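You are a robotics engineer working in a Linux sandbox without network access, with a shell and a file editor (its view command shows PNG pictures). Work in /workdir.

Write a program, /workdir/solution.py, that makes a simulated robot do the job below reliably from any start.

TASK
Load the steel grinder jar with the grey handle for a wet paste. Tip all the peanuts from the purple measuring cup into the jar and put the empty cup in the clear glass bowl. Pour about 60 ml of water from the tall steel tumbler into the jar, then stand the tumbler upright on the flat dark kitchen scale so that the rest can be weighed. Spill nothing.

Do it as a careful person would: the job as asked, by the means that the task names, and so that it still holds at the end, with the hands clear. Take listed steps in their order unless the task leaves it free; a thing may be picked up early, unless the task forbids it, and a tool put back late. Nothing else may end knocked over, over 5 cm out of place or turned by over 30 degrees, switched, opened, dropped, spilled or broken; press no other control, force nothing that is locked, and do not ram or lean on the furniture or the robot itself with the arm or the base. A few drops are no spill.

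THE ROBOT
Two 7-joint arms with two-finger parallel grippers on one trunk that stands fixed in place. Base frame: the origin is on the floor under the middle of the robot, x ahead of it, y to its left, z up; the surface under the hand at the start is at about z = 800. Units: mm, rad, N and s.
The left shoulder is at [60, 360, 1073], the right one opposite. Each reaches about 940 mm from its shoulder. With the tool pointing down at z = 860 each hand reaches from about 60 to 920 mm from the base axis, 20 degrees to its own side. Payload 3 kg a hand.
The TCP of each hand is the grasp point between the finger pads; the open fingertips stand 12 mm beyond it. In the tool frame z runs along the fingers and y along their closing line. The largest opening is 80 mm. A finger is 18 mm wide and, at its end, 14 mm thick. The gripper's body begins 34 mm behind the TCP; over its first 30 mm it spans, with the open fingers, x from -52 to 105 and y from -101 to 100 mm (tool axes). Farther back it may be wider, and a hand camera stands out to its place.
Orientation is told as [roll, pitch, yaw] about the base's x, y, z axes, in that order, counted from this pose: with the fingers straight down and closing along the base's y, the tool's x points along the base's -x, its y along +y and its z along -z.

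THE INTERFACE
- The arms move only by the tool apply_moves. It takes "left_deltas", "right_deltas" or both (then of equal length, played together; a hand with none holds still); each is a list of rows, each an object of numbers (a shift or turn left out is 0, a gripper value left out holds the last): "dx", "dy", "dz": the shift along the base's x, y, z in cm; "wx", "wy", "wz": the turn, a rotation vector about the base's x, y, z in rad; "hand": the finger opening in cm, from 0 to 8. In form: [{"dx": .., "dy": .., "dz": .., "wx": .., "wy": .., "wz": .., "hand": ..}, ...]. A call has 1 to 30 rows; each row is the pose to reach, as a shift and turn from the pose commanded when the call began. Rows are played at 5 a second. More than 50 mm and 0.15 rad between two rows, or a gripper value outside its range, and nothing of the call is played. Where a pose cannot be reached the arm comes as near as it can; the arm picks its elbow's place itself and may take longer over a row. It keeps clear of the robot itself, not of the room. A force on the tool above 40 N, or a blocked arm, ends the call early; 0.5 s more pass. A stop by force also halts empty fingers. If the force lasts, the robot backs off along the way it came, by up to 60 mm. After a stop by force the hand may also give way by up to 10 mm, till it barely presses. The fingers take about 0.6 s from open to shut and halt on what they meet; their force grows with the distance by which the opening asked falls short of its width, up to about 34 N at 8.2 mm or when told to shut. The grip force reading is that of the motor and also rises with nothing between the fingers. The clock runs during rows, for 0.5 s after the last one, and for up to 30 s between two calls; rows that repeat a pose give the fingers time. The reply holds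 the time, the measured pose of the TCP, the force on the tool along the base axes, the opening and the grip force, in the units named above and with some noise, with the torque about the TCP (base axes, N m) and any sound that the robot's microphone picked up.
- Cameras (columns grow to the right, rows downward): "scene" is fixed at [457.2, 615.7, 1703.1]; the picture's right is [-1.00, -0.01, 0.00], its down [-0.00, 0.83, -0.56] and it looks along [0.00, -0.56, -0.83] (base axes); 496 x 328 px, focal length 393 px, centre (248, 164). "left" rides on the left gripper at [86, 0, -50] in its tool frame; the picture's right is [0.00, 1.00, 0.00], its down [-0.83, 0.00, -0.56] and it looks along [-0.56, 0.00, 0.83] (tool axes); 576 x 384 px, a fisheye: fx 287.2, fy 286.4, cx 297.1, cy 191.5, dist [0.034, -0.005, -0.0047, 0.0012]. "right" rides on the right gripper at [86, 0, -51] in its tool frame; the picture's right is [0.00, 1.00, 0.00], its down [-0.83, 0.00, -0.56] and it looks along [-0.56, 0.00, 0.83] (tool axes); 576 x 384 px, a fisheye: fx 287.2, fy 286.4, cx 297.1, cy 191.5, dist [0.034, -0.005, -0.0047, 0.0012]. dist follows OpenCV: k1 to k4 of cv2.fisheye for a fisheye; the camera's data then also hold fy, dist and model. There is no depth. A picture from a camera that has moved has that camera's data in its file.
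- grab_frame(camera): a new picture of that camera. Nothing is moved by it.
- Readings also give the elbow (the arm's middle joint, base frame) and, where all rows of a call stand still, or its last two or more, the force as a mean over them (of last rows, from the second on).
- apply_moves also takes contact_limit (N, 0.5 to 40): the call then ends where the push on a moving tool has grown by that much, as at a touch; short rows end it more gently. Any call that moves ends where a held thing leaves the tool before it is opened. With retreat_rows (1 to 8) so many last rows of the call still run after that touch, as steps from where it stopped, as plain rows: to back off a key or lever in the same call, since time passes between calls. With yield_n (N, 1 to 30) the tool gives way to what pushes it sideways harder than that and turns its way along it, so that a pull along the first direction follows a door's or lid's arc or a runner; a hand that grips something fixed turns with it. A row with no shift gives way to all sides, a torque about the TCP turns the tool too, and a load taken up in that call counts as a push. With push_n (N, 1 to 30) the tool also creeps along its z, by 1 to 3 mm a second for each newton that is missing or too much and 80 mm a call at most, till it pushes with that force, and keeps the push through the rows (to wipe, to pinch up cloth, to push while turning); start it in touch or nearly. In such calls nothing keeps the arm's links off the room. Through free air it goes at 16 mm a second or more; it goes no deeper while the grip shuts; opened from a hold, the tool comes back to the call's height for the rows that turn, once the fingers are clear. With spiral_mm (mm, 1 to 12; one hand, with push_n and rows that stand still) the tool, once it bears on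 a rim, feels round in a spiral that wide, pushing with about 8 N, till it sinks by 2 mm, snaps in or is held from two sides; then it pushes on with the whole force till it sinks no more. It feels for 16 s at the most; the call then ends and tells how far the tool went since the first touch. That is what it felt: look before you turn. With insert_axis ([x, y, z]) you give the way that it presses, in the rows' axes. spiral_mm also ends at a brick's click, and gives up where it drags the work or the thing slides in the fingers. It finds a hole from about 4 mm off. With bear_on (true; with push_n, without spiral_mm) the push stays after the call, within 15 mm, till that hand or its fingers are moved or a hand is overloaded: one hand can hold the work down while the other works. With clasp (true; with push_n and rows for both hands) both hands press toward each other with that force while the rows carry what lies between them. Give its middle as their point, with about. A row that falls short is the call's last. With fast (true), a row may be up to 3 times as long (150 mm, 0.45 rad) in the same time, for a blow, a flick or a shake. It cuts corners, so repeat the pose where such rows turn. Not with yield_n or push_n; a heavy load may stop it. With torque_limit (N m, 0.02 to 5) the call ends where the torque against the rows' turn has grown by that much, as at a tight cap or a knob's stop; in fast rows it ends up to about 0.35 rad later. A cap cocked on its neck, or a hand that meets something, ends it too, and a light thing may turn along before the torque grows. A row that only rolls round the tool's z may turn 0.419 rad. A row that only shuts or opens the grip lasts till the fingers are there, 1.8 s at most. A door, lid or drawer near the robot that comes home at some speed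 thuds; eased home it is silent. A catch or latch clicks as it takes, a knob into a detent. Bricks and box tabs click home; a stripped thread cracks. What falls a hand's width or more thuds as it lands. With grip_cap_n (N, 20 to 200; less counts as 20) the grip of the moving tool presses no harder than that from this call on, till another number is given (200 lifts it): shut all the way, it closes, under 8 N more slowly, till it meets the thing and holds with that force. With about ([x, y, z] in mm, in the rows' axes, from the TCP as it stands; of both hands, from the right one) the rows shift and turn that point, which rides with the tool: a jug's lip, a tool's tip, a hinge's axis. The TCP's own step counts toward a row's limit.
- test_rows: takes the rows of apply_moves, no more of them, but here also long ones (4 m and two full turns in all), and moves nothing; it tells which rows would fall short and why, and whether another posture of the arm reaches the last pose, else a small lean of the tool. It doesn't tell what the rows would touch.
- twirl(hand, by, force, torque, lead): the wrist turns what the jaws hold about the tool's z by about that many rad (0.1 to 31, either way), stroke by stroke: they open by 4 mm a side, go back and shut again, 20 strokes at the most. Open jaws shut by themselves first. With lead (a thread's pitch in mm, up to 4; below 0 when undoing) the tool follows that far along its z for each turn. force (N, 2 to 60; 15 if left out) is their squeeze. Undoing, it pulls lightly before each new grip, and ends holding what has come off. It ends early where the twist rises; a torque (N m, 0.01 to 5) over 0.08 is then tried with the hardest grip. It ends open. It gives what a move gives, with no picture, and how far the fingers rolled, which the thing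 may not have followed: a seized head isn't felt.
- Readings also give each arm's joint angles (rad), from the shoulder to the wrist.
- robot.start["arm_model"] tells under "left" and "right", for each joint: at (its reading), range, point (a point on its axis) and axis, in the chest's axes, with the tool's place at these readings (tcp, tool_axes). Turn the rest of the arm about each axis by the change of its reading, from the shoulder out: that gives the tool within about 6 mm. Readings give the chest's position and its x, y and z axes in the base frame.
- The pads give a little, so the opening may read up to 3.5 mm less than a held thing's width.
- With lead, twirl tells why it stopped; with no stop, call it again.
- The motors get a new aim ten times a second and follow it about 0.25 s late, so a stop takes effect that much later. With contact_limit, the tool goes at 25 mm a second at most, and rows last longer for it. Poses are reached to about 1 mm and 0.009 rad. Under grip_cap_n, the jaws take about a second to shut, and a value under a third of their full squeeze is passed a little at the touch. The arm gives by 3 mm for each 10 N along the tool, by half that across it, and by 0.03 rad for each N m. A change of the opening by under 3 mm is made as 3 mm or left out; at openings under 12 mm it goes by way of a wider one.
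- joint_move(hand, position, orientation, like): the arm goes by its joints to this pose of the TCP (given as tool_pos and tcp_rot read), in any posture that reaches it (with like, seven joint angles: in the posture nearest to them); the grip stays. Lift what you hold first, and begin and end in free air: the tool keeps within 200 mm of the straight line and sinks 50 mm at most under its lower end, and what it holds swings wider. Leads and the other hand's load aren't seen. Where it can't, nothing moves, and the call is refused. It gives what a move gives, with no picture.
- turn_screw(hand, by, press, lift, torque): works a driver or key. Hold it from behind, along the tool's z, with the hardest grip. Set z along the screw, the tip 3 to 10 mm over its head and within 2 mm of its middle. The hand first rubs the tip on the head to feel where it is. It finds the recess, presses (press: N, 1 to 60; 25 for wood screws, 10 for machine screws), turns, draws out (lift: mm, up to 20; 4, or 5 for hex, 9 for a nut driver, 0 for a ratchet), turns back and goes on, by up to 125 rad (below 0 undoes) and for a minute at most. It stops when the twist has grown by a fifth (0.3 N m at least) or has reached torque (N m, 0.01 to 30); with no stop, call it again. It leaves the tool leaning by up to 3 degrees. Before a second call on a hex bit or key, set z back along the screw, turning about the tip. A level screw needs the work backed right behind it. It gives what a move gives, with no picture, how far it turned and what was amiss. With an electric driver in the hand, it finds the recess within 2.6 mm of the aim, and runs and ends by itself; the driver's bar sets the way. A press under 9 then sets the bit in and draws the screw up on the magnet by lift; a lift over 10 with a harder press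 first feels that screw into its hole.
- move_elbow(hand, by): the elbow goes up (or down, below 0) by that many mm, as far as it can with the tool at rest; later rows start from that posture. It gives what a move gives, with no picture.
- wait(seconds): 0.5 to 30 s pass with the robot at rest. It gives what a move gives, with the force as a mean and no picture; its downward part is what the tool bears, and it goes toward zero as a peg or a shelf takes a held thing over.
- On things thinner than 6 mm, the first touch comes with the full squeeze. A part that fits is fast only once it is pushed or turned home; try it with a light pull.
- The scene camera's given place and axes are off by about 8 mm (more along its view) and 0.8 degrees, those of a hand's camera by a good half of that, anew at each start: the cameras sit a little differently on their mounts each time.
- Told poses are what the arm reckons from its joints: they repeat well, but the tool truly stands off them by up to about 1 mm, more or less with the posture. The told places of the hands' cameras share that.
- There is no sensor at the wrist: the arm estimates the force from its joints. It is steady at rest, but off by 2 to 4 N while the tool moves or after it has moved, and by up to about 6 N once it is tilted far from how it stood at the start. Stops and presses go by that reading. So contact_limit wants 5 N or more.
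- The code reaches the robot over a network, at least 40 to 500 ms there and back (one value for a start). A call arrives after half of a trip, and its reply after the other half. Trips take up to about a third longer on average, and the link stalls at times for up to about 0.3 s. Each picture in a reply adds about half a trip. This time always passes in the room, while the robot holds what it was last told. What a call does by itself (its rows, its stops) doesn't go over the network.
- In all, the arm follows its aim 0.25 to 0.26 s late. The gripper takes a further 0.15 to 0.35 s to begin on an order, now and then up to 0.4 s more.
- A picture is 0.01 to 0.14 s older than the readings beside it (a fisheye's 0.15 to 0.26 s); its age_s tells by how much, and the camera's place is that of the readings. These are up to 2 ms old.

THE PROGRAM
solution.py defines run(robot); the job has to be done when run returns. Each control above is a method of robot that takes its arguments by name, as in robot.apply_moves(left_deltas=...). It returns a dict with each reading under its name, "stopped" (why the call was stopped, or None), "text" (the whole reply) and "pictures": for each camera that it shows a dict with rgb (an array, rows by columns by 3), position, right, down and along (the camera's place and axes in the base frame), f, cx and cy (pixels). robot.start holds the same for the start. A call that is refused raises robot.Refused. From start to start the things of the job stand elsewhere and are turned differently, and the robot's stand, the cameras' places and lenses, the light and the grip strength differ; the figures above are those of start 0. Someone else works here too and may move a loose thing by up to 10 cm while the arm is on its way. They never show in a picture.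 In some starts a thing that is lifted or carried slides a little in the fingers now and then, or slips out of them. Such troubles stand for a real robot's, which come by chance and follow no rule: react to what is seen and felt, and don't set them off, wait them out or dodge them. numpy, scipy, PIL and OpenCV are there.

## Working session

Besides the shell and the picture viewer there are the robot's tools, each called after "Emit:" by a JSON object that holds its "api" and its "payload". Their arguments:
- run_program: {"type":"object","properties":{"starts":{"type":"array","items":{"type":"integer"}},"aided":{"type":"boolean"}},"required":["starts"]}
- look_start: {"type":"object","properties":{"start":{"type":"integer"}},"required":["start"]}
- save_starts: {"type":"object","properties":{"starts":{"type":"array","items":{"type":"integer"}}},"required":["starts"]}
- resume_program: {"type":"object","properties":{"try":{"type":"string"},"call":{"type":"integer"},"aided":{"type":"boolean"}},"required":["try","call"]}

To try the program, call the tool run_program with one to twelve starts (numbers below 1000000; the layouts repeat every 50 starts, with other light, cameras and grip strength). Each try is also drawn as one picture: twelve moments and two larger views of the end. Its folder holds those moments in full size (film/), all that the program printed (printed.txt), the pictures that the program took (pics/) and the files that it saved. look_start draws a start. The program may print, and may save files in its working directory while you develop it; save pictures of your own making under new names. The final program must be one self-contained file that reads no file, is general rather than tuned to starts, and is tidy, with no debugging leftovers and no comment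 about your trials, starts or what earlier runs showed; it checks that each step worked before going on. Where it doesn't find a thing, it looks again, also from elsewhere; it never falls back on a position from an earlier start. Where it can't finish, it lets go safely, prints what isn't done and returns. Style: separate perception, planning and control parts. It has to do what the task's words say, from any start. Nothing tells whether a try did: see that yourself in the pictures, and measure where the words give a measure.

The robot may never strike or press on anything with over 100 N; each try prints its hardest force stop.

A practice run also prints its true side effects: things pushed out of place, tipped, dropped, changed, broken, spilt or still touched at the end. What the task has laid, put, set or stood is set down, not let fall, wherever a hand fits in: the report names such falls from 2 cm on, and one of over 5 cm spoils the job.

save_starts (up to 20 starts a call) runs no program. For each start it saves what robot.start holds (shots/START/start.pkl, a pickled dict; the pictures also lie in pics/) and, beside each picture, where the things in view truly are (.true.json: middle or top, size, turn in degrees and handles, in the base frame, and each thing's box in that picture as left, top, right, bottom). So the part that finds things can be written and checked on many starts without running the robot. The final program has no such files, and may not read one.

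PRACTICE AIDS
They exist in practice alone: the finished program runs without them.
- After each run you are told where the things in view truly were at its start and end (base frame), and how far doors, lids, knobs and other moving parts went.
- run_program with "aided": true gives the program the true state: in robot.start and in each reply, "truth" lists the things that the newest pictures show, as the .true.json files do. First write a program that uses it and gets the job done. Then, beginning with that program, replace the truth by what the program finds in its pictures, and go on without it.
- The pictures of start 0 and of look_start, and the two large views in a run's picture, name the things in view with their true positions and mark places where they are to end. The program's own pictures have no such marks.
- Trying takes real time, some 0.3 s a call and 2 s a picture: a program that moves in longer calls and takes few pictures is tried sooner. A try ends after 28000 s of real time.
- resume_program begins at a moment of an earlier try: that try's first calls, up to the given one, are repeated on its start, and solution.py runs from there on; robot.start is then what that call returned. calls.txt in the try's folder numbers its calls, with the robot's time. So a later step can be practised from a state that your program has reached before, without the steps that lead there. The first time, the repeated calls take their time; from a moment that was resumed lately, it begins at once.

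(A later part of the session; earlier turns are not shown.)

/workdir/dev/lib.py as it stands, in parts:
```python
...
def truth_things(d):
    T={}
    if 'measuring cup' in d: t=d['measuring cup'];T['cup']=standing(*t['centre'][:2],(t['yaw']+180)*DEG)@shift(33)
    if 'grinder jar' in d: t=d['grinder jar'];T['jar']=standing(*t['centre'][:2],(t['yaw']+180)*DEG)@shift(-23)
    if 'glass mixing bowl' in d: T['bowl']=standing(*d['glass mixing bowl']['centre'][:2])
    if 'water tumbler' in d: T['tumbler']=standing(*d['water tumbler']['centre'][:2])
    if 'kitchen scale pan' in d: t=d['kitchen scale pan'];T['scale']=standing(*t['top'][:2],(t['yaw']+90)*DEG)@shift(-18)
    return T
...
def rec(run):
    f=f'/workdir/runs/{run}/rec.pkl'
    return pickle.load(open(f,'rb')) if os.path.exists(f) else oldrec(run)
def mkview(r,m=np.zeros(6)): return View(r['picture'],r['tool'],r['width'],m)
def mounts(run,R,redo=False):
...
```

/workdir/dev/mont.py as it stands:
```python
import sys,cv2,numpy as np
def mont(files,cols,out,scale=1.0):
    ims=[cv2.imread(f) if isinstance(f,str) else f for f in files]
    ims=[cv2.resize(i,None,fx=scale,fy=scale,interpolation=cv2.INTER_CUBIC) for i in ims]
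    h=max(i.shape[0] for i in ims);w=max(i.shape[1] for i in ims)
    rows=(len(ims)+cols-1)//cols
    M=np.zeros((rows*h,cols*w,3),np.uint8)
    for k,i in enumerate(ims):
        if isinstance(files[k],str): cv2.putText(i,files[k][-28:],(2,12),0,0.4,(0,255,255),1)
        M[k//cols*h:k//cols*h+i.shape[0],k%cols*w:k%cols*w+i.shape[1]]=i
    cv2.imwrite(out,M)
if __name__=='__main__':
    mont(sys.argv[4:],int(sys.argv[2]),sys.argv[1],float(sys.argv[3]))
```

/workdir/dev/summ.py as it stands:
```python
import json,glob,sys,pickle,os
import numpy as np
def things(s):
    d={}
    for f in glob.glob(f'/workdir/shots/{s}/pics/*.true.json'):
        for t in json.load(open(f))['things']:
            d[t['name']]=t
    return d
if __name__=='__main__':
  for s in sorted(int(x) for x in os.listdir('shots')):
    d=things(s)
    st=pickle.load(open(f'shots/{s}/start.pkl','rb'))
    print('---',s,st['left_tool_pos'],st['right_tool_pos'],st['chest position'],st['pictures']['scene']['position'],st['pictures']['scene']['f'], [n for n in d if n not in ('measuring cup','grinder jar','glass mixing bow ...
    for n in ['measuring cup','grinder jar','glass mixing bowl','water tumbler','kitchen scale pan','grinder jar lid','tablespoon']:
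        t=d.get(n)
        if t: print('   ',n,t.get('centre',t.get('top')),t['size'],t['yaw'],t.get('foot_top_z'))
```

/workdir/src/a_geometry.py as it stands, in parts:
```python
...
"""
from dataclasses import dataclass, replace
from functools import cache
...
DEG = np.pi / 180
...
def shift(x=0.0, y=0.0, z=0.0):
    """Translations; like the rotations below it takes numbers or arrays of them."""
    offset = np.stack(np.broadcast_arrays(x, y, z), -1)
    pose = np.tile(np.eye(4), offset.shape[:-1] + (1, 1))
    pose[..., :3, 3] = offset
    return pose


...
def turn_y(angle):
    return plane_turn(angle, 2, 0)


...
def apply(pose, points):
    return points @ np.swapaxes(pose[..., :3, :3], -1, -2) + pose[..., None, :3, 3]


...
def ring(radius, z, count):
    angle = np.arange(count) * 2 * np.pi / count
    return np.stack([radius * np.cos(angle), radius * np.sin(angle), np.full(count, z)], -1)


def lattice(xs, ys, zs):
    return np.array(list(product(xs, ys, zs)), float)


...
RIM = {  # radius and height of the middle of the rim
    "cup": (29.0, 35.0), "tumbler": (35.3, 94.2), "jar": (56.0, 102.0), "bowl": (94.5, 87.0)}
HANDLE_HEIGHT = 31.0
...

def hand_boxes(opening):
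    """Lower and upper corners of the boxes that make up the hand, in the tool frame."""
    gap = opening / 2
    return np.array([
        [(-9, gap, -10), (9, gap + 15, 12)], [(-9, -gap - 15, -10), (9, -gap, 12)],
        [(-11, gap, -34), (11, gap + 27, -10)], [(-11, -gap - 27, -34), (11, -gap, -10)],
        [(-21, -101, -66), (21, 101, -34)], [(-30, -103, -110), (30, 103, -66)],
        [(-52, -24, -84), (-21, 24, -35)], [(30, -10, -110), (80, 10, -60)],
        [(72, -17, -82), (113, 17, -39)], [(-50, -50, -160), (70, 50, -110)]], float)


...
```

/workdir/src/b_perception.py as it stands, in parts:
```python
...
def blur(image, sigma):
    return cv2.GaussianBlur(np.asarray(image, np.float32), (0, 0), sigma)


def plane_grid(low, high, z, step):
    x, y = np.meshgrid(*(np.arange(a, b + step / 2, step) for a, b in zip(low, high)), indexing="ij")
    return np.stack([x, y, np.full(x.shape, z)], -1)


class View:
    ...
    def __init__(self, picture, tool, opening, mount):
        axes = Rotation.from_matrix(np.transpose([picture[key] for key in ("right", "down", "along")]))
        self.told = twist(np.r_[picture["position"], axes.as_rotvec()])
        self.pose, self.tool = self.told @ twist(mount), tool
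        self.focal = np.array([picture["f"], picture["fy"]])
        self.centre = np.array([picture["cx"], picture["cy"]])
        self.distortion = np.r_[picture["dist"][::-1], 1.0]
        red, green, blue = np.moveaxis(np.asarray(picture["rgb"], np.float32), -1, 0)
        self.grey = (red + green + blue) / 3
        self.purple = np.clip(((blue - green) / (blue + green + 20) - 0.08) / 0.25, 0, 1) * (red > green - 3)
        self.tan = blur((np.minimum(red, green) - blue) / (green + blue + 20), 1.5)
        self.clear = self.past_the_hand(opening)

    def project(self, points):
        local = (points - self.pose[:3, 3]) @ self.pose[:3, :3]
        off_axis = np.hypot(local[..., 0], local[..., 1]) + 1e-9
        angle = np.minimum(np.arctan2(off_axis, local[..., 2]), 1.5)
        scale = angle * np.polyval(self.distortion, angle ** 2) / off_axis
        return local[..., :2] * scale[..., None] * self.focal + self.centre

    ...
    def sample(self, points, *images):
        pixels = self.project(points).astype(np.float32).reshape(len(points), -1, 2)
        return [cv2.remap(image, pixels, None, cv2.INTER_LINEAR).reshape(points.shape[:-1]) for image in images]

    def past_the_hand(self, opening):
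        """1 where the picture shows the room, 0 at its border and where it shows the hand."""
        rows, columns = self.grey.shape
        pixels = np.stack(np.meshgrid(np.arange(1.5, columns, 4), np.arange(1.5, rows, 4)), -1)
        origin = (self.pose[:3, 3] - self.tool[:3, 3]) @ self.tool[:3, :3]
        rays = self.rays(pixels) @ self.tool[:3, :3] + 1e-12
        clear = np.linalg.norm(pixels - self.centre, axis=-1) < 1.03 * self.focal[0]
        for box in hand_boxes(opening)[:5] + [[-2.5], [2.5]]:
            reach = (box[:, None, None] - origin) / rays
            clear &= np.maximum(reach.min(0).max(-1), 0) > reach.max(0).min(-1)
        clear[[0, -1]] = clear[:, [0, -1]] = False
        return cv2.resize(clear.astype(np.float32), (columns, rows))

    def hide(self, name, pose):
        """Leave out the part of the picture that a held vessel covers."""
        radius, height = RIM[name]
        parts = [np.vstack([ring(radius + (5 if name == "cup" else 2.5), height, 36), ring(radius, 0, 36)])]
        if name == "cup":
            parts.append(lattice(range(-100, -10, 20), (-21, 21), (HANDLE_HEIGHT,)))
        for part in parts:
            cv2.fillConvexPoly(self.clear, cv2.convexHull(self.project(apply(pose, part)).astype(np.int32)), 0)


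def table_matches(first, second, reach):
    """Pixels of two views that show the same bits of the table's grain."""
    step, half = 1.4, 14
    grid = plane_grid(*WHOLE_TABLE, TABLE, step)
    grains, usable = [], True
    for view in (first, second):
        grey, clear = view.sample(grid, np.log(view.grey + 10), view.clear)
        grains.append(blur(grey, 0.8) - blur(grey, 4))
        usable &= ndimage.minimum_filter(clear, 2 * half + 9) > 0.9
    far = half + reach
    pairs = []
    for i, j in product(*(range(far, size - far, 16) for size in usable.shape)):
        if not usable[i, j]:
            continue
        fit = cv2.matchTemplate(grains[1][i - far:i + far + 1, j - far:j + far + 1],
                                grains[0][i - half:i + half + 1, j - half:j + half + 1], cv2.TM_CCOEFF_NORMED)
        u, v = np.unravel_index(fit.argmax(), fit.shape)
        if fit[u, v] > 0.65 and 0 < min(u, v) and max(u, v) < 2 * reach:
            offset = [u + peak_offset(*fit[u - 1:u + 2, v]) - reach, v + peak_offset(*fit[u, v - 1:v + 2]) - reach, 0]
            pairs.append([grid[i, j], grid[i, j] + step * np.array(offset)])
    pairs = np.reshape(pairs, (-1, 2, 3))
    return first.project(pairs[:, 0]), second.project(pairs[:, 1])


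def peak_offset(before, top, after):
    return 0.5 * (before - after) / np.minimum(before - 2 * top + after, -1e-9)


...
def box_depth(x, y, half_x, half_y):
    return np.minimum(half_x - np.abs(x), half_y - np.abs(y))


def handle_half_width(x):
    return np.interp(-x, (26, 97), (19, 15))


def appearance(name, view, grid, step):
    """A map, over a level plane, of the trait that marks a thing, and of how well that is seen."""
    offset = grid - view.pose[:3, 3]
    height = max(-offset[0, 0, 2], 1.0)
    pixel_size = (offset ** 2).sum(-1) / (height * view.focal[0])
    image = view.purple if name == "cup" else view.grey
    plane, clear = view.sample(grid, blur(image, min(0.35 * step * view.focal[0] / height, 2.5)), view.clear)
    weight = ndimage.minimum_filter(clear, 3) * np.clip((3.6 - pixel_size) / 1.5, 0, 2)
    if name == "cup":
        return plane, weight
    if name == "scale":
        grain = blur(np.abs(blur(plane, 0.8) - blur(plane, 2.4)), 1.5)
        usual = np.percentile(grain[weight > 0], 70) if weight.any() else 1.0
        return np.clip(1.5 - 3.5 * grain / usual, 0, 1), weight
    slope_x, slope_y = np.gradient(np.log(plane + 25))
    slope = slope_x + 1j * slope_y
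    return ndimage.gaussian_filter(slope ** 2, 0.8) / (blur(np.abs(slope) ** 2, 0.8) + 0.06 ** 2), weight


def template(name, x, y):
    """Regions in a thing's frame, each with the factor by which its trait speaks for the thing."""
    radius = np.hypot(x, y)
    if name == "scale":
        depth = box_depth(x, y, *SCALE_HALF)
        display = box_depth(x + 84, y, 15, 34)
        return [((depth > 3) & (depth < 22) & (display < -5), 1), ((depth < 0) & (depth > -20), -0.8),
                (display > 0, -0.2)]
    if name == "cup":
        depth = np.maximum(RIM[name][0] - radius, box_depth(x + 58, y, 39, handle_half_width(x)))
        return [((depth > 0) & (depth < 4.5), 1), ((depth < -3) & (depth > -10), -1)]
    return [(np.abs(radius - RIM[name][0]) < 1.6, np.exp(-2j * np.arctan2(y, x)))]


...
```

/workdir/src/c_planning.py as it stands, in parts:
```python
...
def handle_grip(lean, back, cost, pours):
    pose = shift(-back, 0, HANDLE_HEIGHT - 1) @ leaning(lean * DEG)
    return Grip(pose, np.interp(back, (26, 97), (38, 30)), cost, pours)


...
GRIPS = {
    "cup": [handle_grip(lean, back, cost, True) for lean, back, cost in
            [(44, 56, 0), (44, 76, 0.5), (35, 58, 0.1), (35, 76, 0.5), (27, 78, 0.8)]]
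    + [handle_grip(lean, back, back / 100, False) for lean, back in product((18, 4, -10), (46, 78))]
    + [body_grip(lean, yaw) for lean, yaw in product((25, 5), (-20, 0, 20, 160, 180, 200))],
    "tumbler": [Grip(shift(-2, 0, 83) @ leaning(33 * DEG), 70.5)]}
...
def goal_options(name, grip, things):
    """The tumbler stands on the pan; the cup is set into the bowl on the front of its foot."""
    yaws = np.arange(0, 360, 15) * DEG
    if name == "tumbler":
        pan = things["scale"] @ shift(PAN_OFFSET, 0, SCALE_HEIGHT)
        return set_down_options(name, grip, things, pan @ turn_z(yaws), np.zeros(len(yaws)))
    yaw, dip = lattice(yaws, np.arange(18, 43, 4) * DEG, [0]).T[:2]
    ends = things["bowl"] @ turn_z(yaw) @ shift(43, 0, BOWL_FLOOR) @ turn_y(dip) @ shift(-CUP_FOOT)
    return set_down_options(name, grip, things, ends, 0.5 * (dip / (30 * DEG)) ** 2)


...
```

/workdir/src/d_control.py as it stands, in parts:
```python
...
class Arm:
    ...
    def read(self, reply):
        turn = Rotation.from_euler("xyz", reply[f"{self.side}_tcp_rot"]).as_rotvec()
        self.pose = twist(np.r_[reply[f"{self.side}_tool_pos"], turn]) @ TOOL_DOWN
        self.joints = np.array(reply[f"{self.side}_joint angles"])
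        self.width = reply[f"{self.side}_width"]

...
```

View /tmp/m1.png

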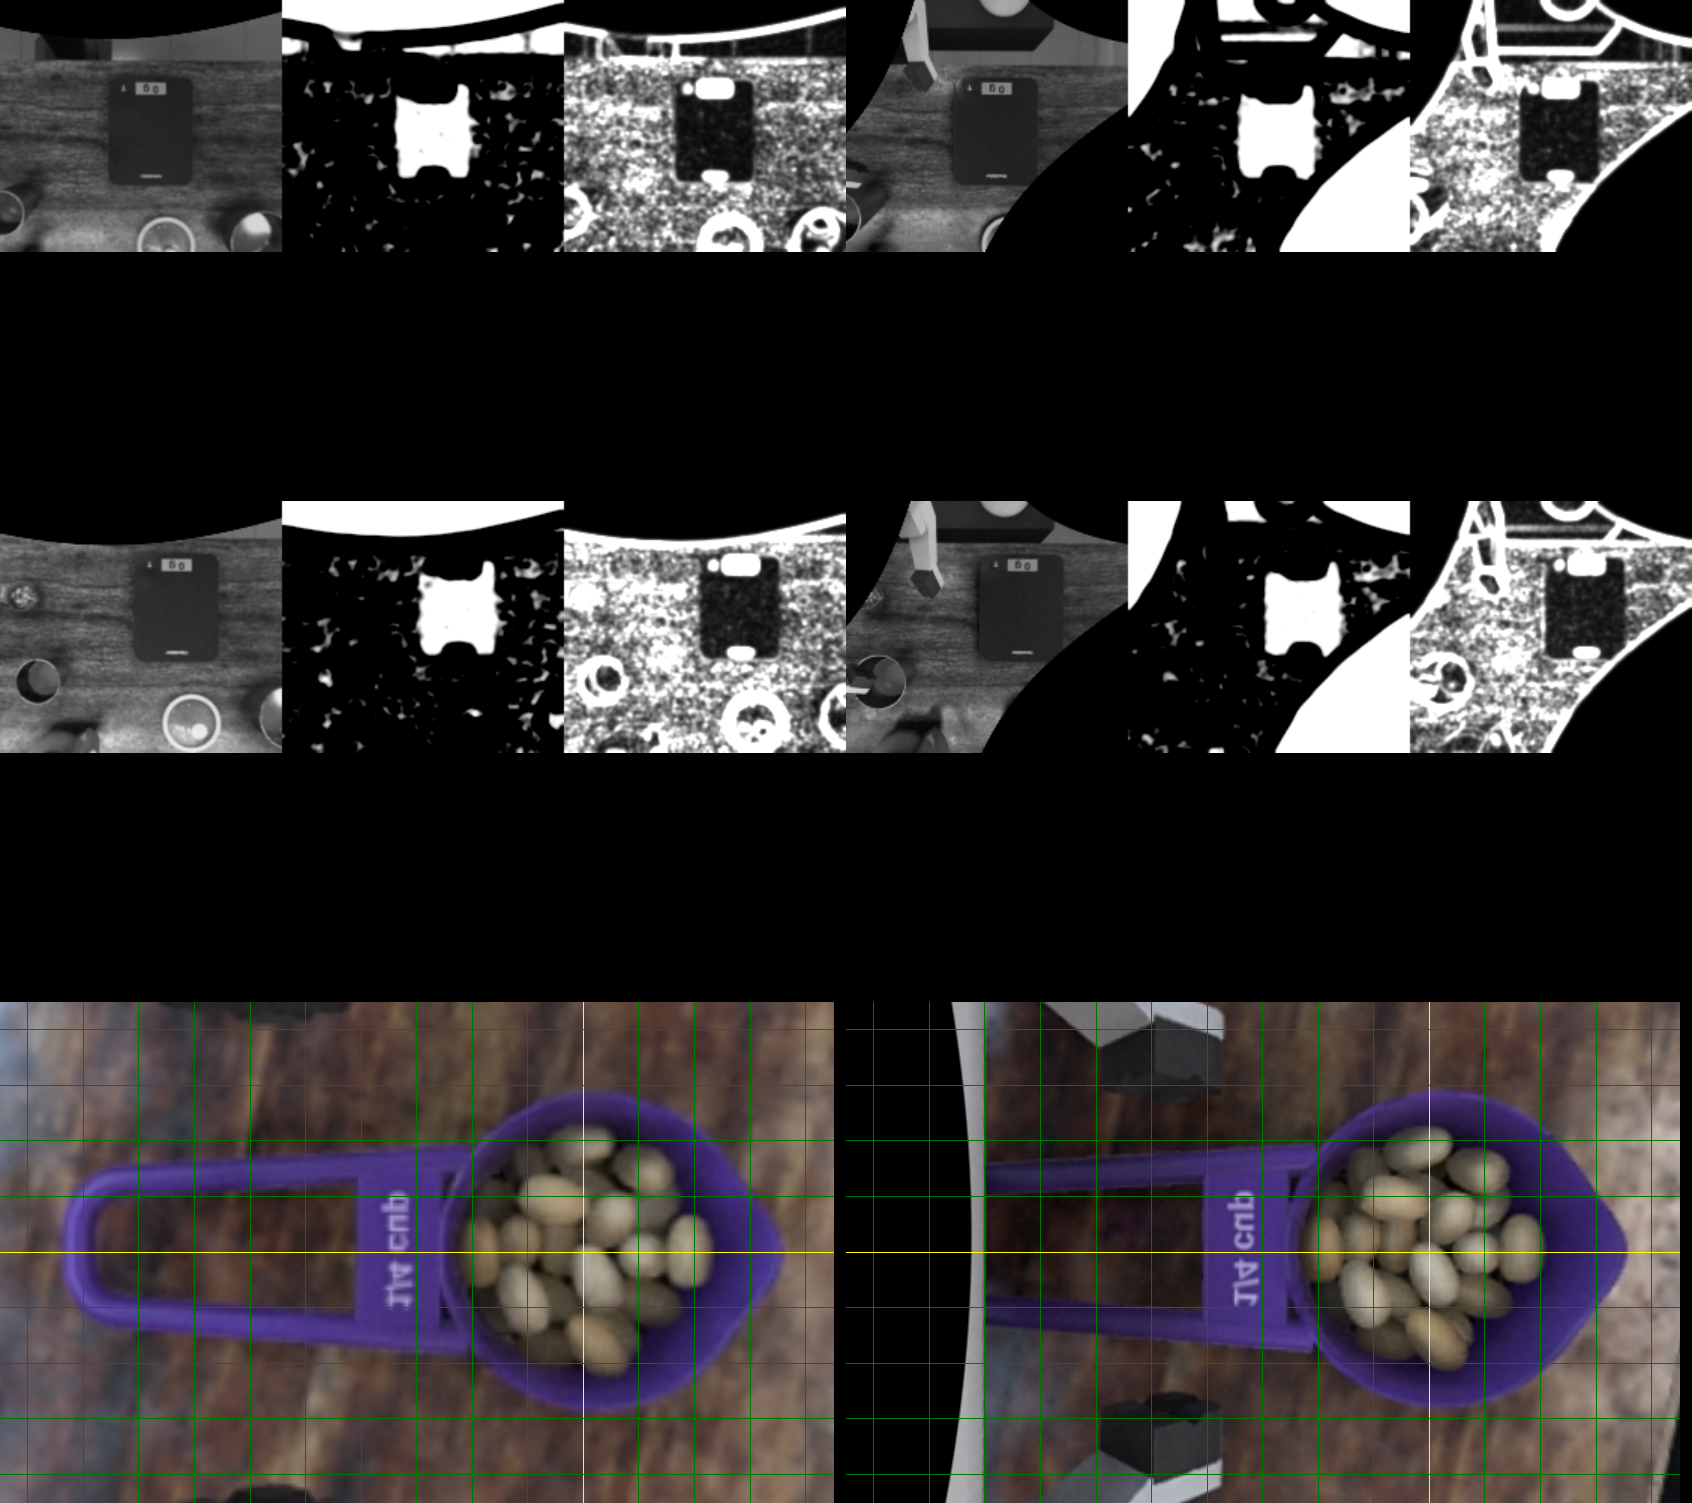

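```bash
cd /workdir && python3 - <<'EOF'
s=open('src/b_perception.py').read()
s=s.replace('''def handle_half_width(x):
    return np.interp(-x, (26, 97), (19, 15))


''','')
s=s.replace('''grain = blur(np.abs(blur(plane, 0.8) - blur(plane, 2.4)), 1.5)
        usual = np.percentile(grain[weight > 0], 70) if weight.any() else 1.0
        return np.clip(1.5 - 3.5 * grain / usual, 0, 1), weight''','''grain = blur(np.abs(blur(plane, 0.5) - blur(plane, 1.2)), 1.0)
        usual = np.percentile(grain[weight > 0], 70) if weight.any() else 1.0
        return np.clip(1.7 - 4.5 * grain / usual, 0, 1), ndimage.minimum_filter(weight, 5)''')
s=s.replace('''        display = box_depth(x + 84, y, 15, 34)
        return [((depth > 3) & (depth < 22) & (display < -5), 1), ((depth < 0) & (depth > -20), -0.8),
                (display > 0, -0.2)]''','''        printed = np.maximum(box_depth(x + 83, y + 15, 16, 48), box_depth(x - 92, y, 6, 23))
        return [((depth > 7) & (depth < 28) & (printed < -6), 1),
                ((depth < 1) & (depth > -18) | (printed > 0), -1)]''')
s+='''

def rim_contour(radius, z, count=90):
    return ring(radius, z, count), ring(1, 0, count)


def cup_contour():
    angle = np.arange(-130, 131, 5) * DEG
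    spout = np.abs(angle) < 30 * DEG
    facing = np.where(spout, np.sign(angle) * 30 * DEG, angle)
    radius = RIM["cup"][0] / np.cos(np.where(spout, 30 * DEG - np.abs(angle), 0))
    rows = [(r * np.cos(a), r * np.sin(a), 34.3, np.cos(f), np.sin(f), 0) for r, a, f in zip(radius, angle, facing)]
    rows += [(x, side * handle_half_width(x), 32.5, -0.07, side, 0) for x, side in product(range(-84, -26, 3), (-1, 1))]
    rows += [(x, y, 32.5, -1, 0, 0) for x, y in product((-43.3, -96.2), range(-5, 6, 2))]
    return np.hsplit(np.array(rows), 2)


CONTOUR = {"cup": cup_contour(), "tumbler": rim_contour(34.3, 94.4),
           "jar": rim_contour(*RIM["jar"]), "bowl": rim_contour(*RIM["bowl"])}


def edge_profiles(view, image, points, normals, reach):
    """The image's slope across a contour, and which of the contour's points are in the clear."""
    offsets = np.linspace(-reach, reach, 41)
    profile, clear = view.sample(points[:, None] + offsets[:, None] * normals[:, None], image, view.clear)
    return ndimage.gaussian_filter1d(profile, max(1, 8 / reach), order=1), offsets, clear[:, 8:-8].min(1) > 0.9


def strongest(response, offsets):
    peak = response[:, 1:-1].argmax(1) + 1
    around = np.take_along_axis(response, peak[:, None] + [-1, 0, 1], 1).T
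    return offsets[peak] + np.clip(peak_offset(*around), -1, 1) * (offsets[1] - offsets[0])


def edge_rays(name, view, pose, reach):
    """Rays to the edges that a view shows near a thing's contour."""
    points, normals = CONTOUR[name]
    places, across = apply(pose, points), normals @ pose[:3, :3].T
    image = -view.purple if name == "cup" else np.sqrt(view.grey)
    response, offsets, seen = edge_profiles(view, image, places, across, reach)
    if name in ("jar", "bowl"):
        response = ndimage.gaussian_filter1d(np.abs(response), 35 / reach)
    rays = places + strongest(response, offsets)[:, None] * across - view.pose[:3, 3]
    seen &= -rays @ pose[:3, 2] > 0.5 * np.linalg.norm(rays, axis=1)
    return np.stack(np.broadcast_arrays(points, normals, view.pose[:3, 3], rays))[:, seen]


def refine(name, views, pose_of, spread, reaches):
    """Fit a contour to the edges in the views.

    `pose_of` makes a pose of values that are expected within `spread` of zero. Gives the pose,
    the share of the contour that is in view, and the share of that which lies on an edge.
    """
    spread = np.array(spread, float)

    def misfit(values, points, normals, origins, rays):
        inverse = np.linalg.inv(pose_of(values))
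        origins, rays = apply(inverse, origins), rays @ inverse[:3, :3].T
        hits = origins + rays * (points[:, 2:] - origins[:, 2:]) / rays[:, 2:]
        return np.r_[((hits - points) * normals).sum(1), 0.5 * values / spread]

    values = np.zeros(len(spread))
    for reach in reaches:
        edges = np.concatenate([edge_rays(name, view, pose_of(values), reach) for view in views], 1)
        fit = least_squares(misfit, values, x_scale=spread, loss="cauchy", f_scale=reach / 8, args=tuple(edges))
        values = fit.x
    on_edge = np.abs(fit.fun[:-len(spread)]) < reaches[-1] / 4
    return pose_of(values), len(on_edge) / len(CONTOUR[name][0]), on_edge.sum() / max(len(on_edge), 1)


def water_level(view, tumbler):
    """The water's height over the tumbler's foot, from the pale disc that its surface makes."""
    outward = ring(1, 0, 120)
    slope = outward @ tumbler[2, :3] / tumbler[2, 2]
    across = outward @ tumbler[:3, :3].T
    camera = (np.linalg.inv(tumbler) @ view.pose)[:3, 3]
    image = -np.log(view.grey + 10)

    def edges(level, reach):
        points = outward * inner_radius(level)
        points[:, 2] = level - slope * inner_radius(level)
        response, offsets, seen = edge_profiles(view, image, apply(tumbler, points), across, reach)
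        at_rim = points + (camera - points) * (RIM["tumbler"][1] - points[:, 2:]) / (camera[2] - points[:, 2:])
        seen &= np.hypot(at_rim[:, 0], at_rim[:, 1]) < inner_radius(RIM["tumbler"][1]) - 2.5
        return response[seen], offsets, outward[seen]

    def support(level):
        response = edges(level, 3.0)[0]
        return np.clip(response[:, 14:27].max(1), 0, 0.04).sum() / max(len(response), 50)

    level = max(np.arange(10.0, 86.0, 1.5), key=support)
    for reach in (3.0, 2.0, 2.0, 2.0):
        response, offsets, normals = edges(level, reach)
        if len(normals) < 30:
            return None
        found = strongest(response, offsets)
        fit = least_squares(lambda x: normals[:, :2] @ x[:2] + x[2] - found, np.zeros(3), loss="cauchy", f_scale=0.2)
        widening = inner_radius(level + 1) - inner_radius(level) * (1 - 1 / (camera[2] - level))
        level += fit.x[2] / widening
    DBG.append((fit.x,np.mean(np.abs(fit.fun) < 0.4),len(normals)))
    return level if np.mean(np.abs(fit.fun) < 0.4) > 0.55 else None
DBG=[]
'''
open('src/b_perception.py','w').write(s)
g=open('src/a_geometry.py').read()
g=g.replace('"cup": (29.0, 35.0)','"cup": (28.5, 35.0)')
g=g.replace('''def hand_boxes(''','''def handle_half_width(x):
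    return 18.7 + 0.07 * (x + 23)


def inner_radius(z):
    """Of the tumbler, at a height over its foot."""
    return np.interp(z, (1, 3, 7, 95), (26, 30, 31.7, 34.2))


def hand_boxes(''')
open('src/a_geometry.py','w').write(g)
c=open('src/c_planning.py').read()
c=c.replace('np.interp(back, (26, 97), (38, 30))','2 * handle_half_width(10 - back)')
open('src/c_planning.py','w').write(c)
EOF
sed -i 's/@shift(33)/@shift(35.7)/' dev/lib.py
cat > dev/t8.py <<'EOF'
from lib import *
R=rec('007_start0');M=mounts('007_start0',R);print(M)
g=GRIPS['tumbler'][0].pose
W=dict(zip((7,14,21,28,35,42,49),(220,220,211,182,177,141,106)))
for i,r in enumerate(R):
    if r['tag'] in('at','grip','lift','w','p0','p1') or i in(9,10,12,30,33,47):
        v=mkview(r,M['left']);t0=time.time()
        p,vis,ok=refine('tumbler',[v],lambda x:v.tool@shift(*x[:3])@turn_y(x[3])@np.linalg.inv(g),(5,1,5,.05),(8,4,2.5,2.5))
        d=np.linalg.inv(v.tool@np.linalg.inv(g))@p
        lv=water_level(v,p) if r['tag'] not in('pa','pb','pc') else None
        print(i,r['tag'],(d@shift(z=94))[:3,3],'pitch %.1f'%(np.arcsin(d[0,2])/DEG),'z %.1f'%p[2,3],'%.2f %.2f'%(vis,ok),lv and '%.2f'%lv,lv and '%s %.2f %d'%DBG[-1],W.get(i,''),'%.1fs'%(time.time()-t0))
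EOF
python3 dev/t8.py
```

```text
{'left': array([  3.43,   3.8 , -10.16,  -0.  ,   0.01,  -0.  ])}
4 at [ 1.65 -1.46 97.29] pitch -0.6 z 802.8 0.32 1.00 49.01 [-0.65  0.33  0.  ] 1.00 85  0.1s
5 grip [ 1.63 -1.2  97.77] pitch -0.2 z 803.3 0.30 1.00 48.71 [-0.32  0.42  0.  ] 1.00 85  0.1s
6 lift [ 1.57 -1.21 97.24] pitch -0.2 z 932.7 0.30 1.00 49.44 [-0.1   0.46 -0.  ] 1.00 85  0.0s
7 w [ 1.51 -1.1  98.01] pitch -0.3 z 820.8 0.29 1.00 49.58 [-0.21  0.36  0.  ] 1.00 85 220 0.0s
8 p0 [ 2.08 -0.85 92.87] pitch 0.5 z 911.5 0.32 0.83 53.05 [-0.57  0.18  0.  ] 1.00 88  0.1s
9 pa [  0.94  -0.73 108.9 ] pitch -0.3 z 917.2 0.26 0.70 None None  0.0s
10 pb [ 1.85 -0.7  94.61] pitch 0.0 z 910.7 0.30 0.81 None None  0.0s
12 p1 [ 2.2  -0.89 93.26] pitch 0.3 z 911.8 0.32 0.86 52.38 [-0.89  0.24  0.  ] 1.00 87  0.1s
13 w [ 1.73 -1.02 97.69] pitch -0.3 z 820.5 0.30 1.00 49.73 [-0.32  0.36  0.  ] 1.00 85  0.0s
14 p0 [ 2.34 -0.9  92.39] pitch 0.3 z 911.3 0.30 0.85 53.29 [-0.89  0.29  0.  ] 1.00 88 220 0.1s
18 p1 [ 2.07 -0.86 95.59] pitch 2.7 z 914.7 0.33 0.93 47.23 [1.44 0.3  0.  ] 0.96 96  0.1s
19 w [ 1.96 -1.02 97.97] pitch -0.3 z 821.0 0.30 0.96 46.41 [-0.45  0.44  0.  ] 1.00 86  0.0s
20 p0 [ 2.48 -0.93 93.04] pitch 0.5 z 911.5 0.30 0.85 50.66 [-0.74  0.32  0.  ] 1.00 89  0.1s
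24 p1 [ 2.5  -0.94 94.42] pitch 0.3 z 912.7 0.32 0.93 40.30 [-0.85  0.44 -0.  ] 1.00 89  0.0s
25 w [ 2.17 -0.98 97.71] pitch -0.3 z 820.7 0.30 0.96 37.73 [-0.63  0.38  0.  ] 0.99 87  0.0s
26 p0 [ 2.26 -1.1  96.08] pitch -0.0 z 914.7 0.30 0.89 39.10 [-0.71  0.47  0.  ] 1.00 87  0.0s
30 p1 [ 2.65 -0.88 93.98] pitch 0.4 z 912.0 0.31 0.93 39.10 [-0.8   0.33 -0.  ] 1.00 89  0.1s
31 w [ 2.59 -0.73 97.45] pitch -0.2 z 820.6 0.30 0.96 36.31 [-0.63  0.17  0.  ] 1.00 88  0.0s
32 p0 [ 2.74 -1.   95.58] pitch 0.1 z 914.0 0.30 0.70 37.91 [-0.71  0.3  -0.  ] 0.99 89  0.1s
33 pa [ 2.94 -0.96 96.72] pitch -0.1 z 913.6 0.31 0.93 None None  0.0s
36 p1 [ 3.21 -0.81 94.68] pitch 5.1 z 913.5 0.33 0.83 None None  0.1s
37 w [ 2.6  -1.49 97.43] pitch -0.2 z 820.5 0.30 1.00 24.90 [-0.63  0.47  0.  ] 0.98 87  0.0s
38 p0 [ 2.71 -1.09 95.85] pitch 0.1 z 914.2 0.31 0.71 26.25 [-0.63  0.25  0.  ] 1.00 89  0.1s
42 p1 [ 3.16 -1.03 93.76] pitch 0.5 z 912.3 0.32 0.83 15.97 [-0.45  0.28 -0.  ] 0.90 92 141 0.1s
43 w [ 2.99 -1.31 97.18] pitch -0.2 z 820.5 0.30 1.00 13.35 [-0.72  0.51  0.  ] 1.00 89  0.0s
```

```bash
cd /workdir && cat > dev/t9.py <<'EOF'
from lib import *
R=rec('007_start0');M=mounts('007_start0',R)
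g=GRIPS['tumbler'][0].pose
I=[];U=[]
for i in (4,7,8,10,36):
    r=R[i];v=mkview(r,M['left']);p=v.tool@np.linalg.inv(g)@shift(1.5,-1)
    im=r['picture']['rgb'][...,::-1].copy();e=cv2.Canny((v.clear>.9).astype(np.uint8)*255,10,20);im[e>0]=(0,255,255);I.append(im)
    rr=np.arange(31,40,.08);P=np.stack([apply(p,ring(x,94.4,1150)) for x in rr]);P=np.roll(P,575,1)
    u=np.stack(v.sample(P,*[r['picture']['rgb'][...,k].astype(np.float32) for k in (2,1,0)]),-1).astype(np.uint8)
    for x in range(32,40): u[int((x-31)/.08),::12]=(0,255,255) if x==35 else (0,200,0)
    U.append(u)
cv2.imwrite('/tmp/m1.png',np.vstack([np.hstack(I[1:3])[:,:1150]]+U))
EOF
python3 dev/t9.py
```

```text
(no output)
```

View /tmp/m1.png

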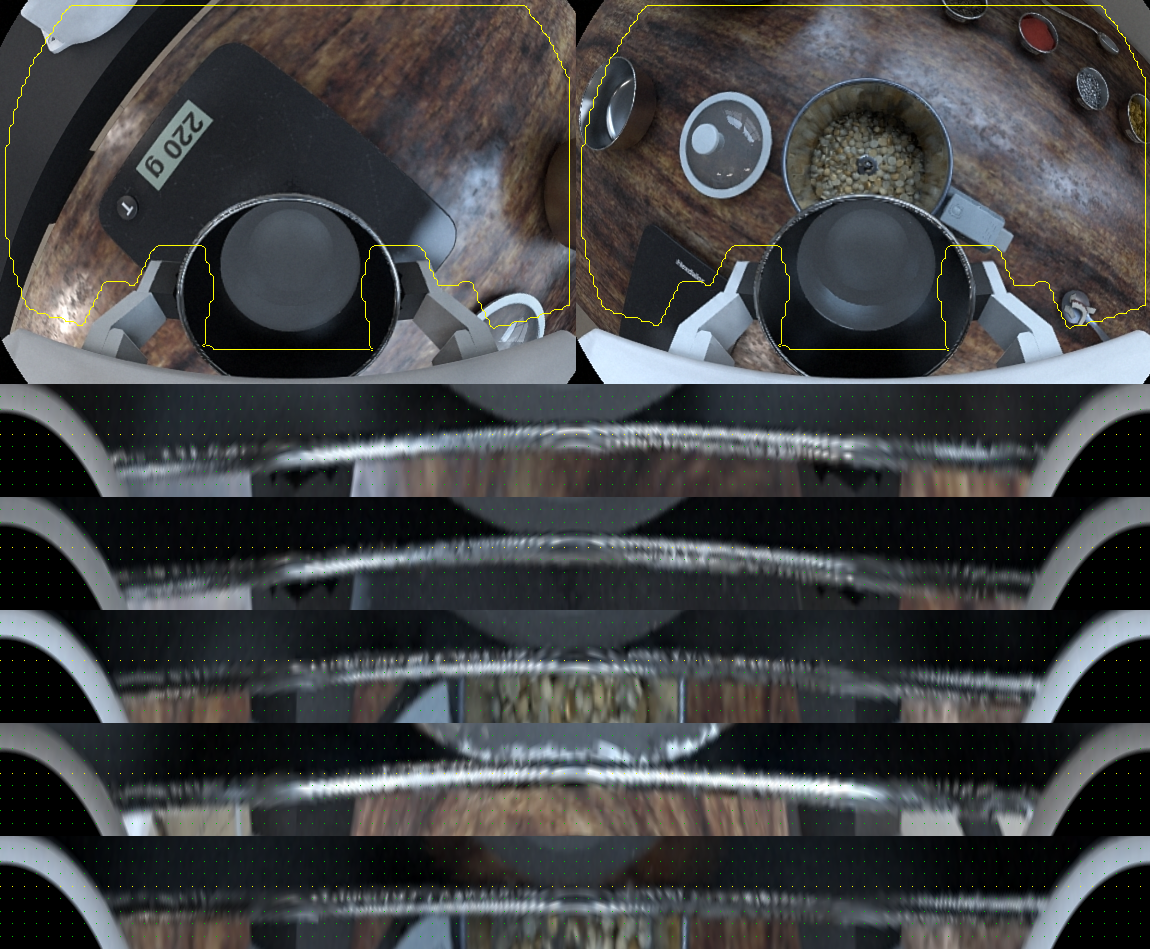

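```bash
cd /workdir && python3 - <<'EOF'
s=open('src/b_perception.py').read()
s=s.replace('''        self.clear = self.past_the_hand(opening)
''','''        self.boxes = hand_boxes(opening)
        self.clear = self.past(self.boxes[:5])
''')
s=s.replace('''    def past_the_hand(self, opening):
        """1 where the picture shows the room, 0 at its border and where it shows the hand."""''','''    def past(self, boxes):
        """1 where the picture shows the room, 0 at its border and on these boxes of the hand."""''')
s=s.replace("for box in hand_boxes(opening)[:5] + [[-2.5], [2.5]]:","for box in boxes:")
s=s.replace("< 1.03 * self.focal[0]","< 1.06 * self.focal[0]")
a=s.index("    def hide(self");b=s.index("def table_matches")
s=s[:a]+'''    def with_fingers(self):
        """This view with the fingers left in, for a vessel that shows in front of them."""
        view = copy(self)
        view.clear = self.past(self.boxes[4:5])
        return view

    def without(self, name, pose):
        """This view without the part that a held vessel covers."""
        view = copy(self)
        view.clear = self.clear.copy()
        radius, height = RIM[name]
        parts = [np.vstack([ring(radius + (5 if name == "cup" else 2.5), height, 36), ring(radius, 0, 36)])]
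        if name == "cup":
            parts.append(lattice(range(-100, -10, 20), (-21, 21), (HANDLE_HEIGHT,)))
        for part in parts:
            cv2.fillConvexPoly(view.clear, cv2.convexHull(self.project(apply(pose, part)).astype(np.int32)), 0)
        return view


'''+s[b:]
s=s.replace('rim_contour(34.3, 94.4)','rim_contour(34.3, 94.4, 240)')
s=s.replace('''    image = -view.purple if name == "cup" else np.sqrt(view.grey)
''','''    image = {"cup": -view.purple, "tumbler": -1 / (view.grey + 25)}.get(name, np.sqrt(view.grey))
''')
s=s.replace('''    if name in ("jar", "bowl"):
''','''    if name == "tumbler":
        response = ndimage.gaussian_filter1d(response, 2.5, axis=0, mode="wrap")
    elif name != "cup":
''')
open('src/b_perception.py','w').write(s)
EOF
sed -i "s/v=mkview(r,M\['left'\]);t0/v=mkview(r,M['left']).with_fingers();t0/; s/(7,14,21,28,35,42,49)/(7,13,19,25,31,37,43)/; s/(9,10,12,30,33,47)/(9,10,11,28,33,40)/" dev/t8.py; python3 dev/t8.py
```

```text
{'left': array([  3.43,   3.8 , -10.16,  -0.  ,   0.01,  -0.  ])}Traceback (most recent call last):
  File "/workdir/dev/t8.py", line 7, in <module>
    v=mkview(r,M['left']).with_fingers();t0=time.time()
  File "/workdir/src/b_perception.py", line 72, in with_fingers
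    view = copy(self)
           ^^^^
NameError: name 'copy' is not defined. Did you forget to import 'copy'?
```

```bash
cd /workdir && sed -i 's/^from dataclasses import/from copy import copy\nfrom dataclasses import/' src/a_geometry.py; python3 dev/t8.py
```

```text
{'left': array([  3.43,   3.8 , -10.16,  -0.  ,   0.01,  -0.  ])}
4 at [ 1.66 -1.39 97.11] pitch -1.2 z 802.6 0.72 0.97 49.13 [-1.19  0.27  0.  ] 1.00 83  0.1s
5 grip [ 1.64 -1.1  97.25] pitch -1.6 z 802.8 0.72 1.00 48.95 [-1.44  0.33 -0.  ] 0.99 83  0.1s
6 lift [ 1.53 -1.   96.24] pitch 0.2 z 931.7 0.72 1.00 50.34 [ 0.17  0.24 -0.  ] 1.00 87  0.1s
7 w [ 1.49 -1.04 97.45] pitch -0.7 z 820.3 0.72 1.00 50.09 [-0.52  0.29 -0.  ] 1.00 85 220 0.1s
8 p0 [ 1.99 -0.78 97.59] pitch 9.1 z 917.3 0.69 0.77 None None  0.1s
9 pa [ 1.52 -0.89 96.63] pitch -0.9 z 906.8 0.72 0.84 None None  0.0s
10 pb [ 1.84 -0.94 96.29] pitch 0.7 z 912.6 0.72 0.94 None None  0.0s
11 pc [ 1.81 -0.93 96.35] pitch 0.4 z 912.2 0.72 0.94 None None  0.0s
12 p1 [ 1.91 -0.81 97.44] pitch 7.4 z 916.8 0.69 0.78 None None  0.1s
13 w [ 1.72 -0.98 97.25] pitch -0.2 z 820.1 0.72 1.00 50.13 [-0.28  0.32  0.  ] 1.00 85 220 0.1s
14 p0 [ 1.82 -0.85 97.3 ] pitch 5.6 z 916.6 0.70 0.80 None None  0.1s
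18 p1 [ 1.8  -0.92 96.33] pitch 0.2 z 915.4 0.72 0.79 46.69 [-0.26  0.36  0.  ] 1.00 87  0.1s
19 w [ 1.94 -0.93 97.15] pitch -0.6 z 820.1 0.72 1.00 47.14 [-0.67  0.36  0.  ] 0.99 85 211 0.1s
20 p0 [ 1.87 -0.89 97.26] pitch -0.3 z 915.7 0.72 0.82 46.85 [-0.64  0.27 -0.  ] 1.00 86  0.1s
24 p1 [ 2.28 -0.84 98.16] pitch 7.0 z 917.2 0.69 0.81 None None  0.1s
25 w [ 2.16 -0.9  97.08] pitch -0.3 z 820.1 0.72 1.00 38.29 [-0.6  0.3 -0. ] 0.99 87 182 0.1s
26 p0 [ 2.15 -0.92 98.01] pitch 5.3 z 917.0 0.70 0.81 None None  0.1s
28 pb [ 2.43 -0.99 96.97] pitch 0.8 z 919.2 0.72 0.98 None None  0.0s
30 p1 [ 2.36 -0.85 98.02] pitch 6.3 z 916.6 0.70 0.79 None None  0.1s
31 w [ 2.59 -0.71 96.89] pitch -0.3 z 820.1 0.73 1.00 36.79 [-0.76  0.15 -0.  ] 1.00 87 177 0.1s
32 p0 [ 2.44 -0.95 96.98] pitch -0.3 z 915.4 0.73 0.83 36.64 [-0.79  0.24  0.  ] 0.99 87  0.1s
33 pa [ 2.87 -1.03 96.98] pitch 0.7 z 914.8 0.73 1.00 None None  0.0s
36 p1 [ 2.59 -0.93 96.84] pitch 0.0 z 915.3 0.73 0.87 24.96 [-0.38  0.33 -0.  ] 0.95 88  0.1s
37 w [ 2.59 -1.39 96.63] pitch -0.1 z 819.7 0.73 1.00 25.61 [-0.53  0.37 -0.  ] 0.98 88 141 0.1s
38 p0 [ 2.41 -0.95 96.89] pitch -0.4 z 915.2 0.73 0.85 25.26 [-1.    0.11  0.  ] 1.00 87  0.1s
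40 pb [ 2.73 -1.05 96.61] pitch 1.1 z 933.7 0.73 0.92 None None  0.0s
42 p1 [ 2.56 -0.94 96.82] pitch -0.2 z 915.3 0.73 0.87 13.29 [-0.74  0.22 -0.  ] 0.93 87  0.1s
43 w [ 2.99 -1.25 96.67] pitch -0.1 z 820.0 0.74 1.00 13.77 [-0.59  0.45 -0.  ] 0.99 89 106 0.1s
```

```bash
cd /workdir && cat > dev/t10.py <<'EOF'
from lib import *
R=rec('007_start0');M=mounts('007_start0',R);g=GRIPS['tumbler'][0].pose
rho=[];cz=[]
for i in (7,19,25,31,37,43):
    v=mkview(R[i],M['left']).with_fingers()
    p,vis,ok=refine('tumbler',[v],lambda x:v.tool@shift(*x[:3])@turn_y(-.4*DEG)@np.linalg.inv(g),(5,1,5),(8,4,2.5,2.5))
    l=water_level(v,p);c=(np.linalg.inv(p)@v.pose)[2,3];rho.append(inner_radius(l)/(c-l));cz.append(c);print(l,c,DBG[-1])
W=np.array([220,211,182,177,141,106.])
z=np.arange(1.25,95,.5)
def rad(x,z): return x[0]+(x[1]-x[0])*z/95-(6-np.sqrt(36-np.clip(7-z,0,6)**2))
def vol(x,l): return np.interp(l,z+.25,np.cumsum(np.pi*rad(x,z)**2*.5))/1000
def kept(x,t,head):
    r=rad(x,z);s=np.clip((rad(x,95)-((95-z)*np.cos(t)+head)/np.sin(t))/r,-1,1)
    return (r*r*(np.arccos(s)-s*np.sqrt(1-s*s))).sum()*.5/1000
def res(x):
    L=[brentq(lambda l:rad(x,l)/(c-l)-p,2,90) for p,c in zip(rho,cz)]
    return np.r_[vol(x,L)+x[2]-W,[kept(x,t*DEG,x[3])+x[2]-w for t,w in((57,211),(62,177.5),(68,141),(76,106))],(x[1]-34.2)/.5]
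f=least_squares(res,[31,34.2,70,2]);print(f.x,f.fun,kept(f.x,52*DEG,f.x[3])+f.x[2])
print([(t,round(kept(f.x,t*DEG,f.x[3]))) for t in range(20,86,5)])
EOF
python3 dev/t10.py
```

```text
50.30418171824144 179.40359061624724 (array([0.32, 0.3 , 0.  ]), np.float64(1.0), 87)
47.26181254501768 179.6761652694263 (array([0.08, 0.35, 0.  ]), np.float64(1.0), 88)
38.34599480645811 179.69883233863993 (array([0.01, 0.32, 0.  ]), np.float64(1.0), 89)
36.94587857314524 179.89300713166494 (array([-0.08,  0.14,  0.  ]), np.float64(1.0), 90)
25.746849538852498 180.1296852383772 (array([ 0.08,  0.36, -0.  ]), np.float64(0.9775280898876404), 89)
13.871224352856384 180.08920966148446 (array([0.07, 0.44, 0.  ]), np.float64(1.0), 91)
[31.13 34.79 63.88  1.83] [ 0.67 -0.41 -0.45  0.06  0.75 -0.5  -2.24  0.84  2.86 -1.57  1.18] 236.69168122392875
[(20, 280), (25, 267), (30, 254), (35, 239), (40, 223), (45, 204), (50, 183), (55, 157), (60, 127), (65, 97), (70, 69), (75, 45), (80, 24), (85, 8)]
```

```bash
cd /workdir && cat > dev/t7.py <<'EOF'
from lib import *
I=[]
for run in sorted(x for x in os.listdir('runs') if x.startswith('009')):
    R=rec(run);M=mounts(run,R);T=truth_things(R[-1]['truth'])
    V=sorted([(np.linalg.norm(r['picture']['position'][:2]-T['jar'][:2,3])/(r['picture']['position'][2]-900),i) for i,r in enumerate(R)])
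    for _,i in V[:3]:
        v=mkview(R[i],M[R[i]['side']])
        loc=plane_grid((-120,-120),(125,120),910-800,0.9);P=apply(T['jar'],loc.reshape(-1,3)).reshape(loc.shape)
        im=np.stack(v.sample(P,*[R[i]['picture']['rgb'][...,k].astype(np.float32) for k in (2,1,0)]),-1).astype(np.uint8).transpose(1,0,2).copy()
        for x in (60,80,100):
            for y in(-13,13): cv2.circle(im,(int((x+120)/.9),int((y+120)/.9)),1,(0,0,255),-1)
        I.append(im)
mont(I,6,'/tmp/m1.png')
EOF
python3 dev/t7.py
```

```text
(no output)
```

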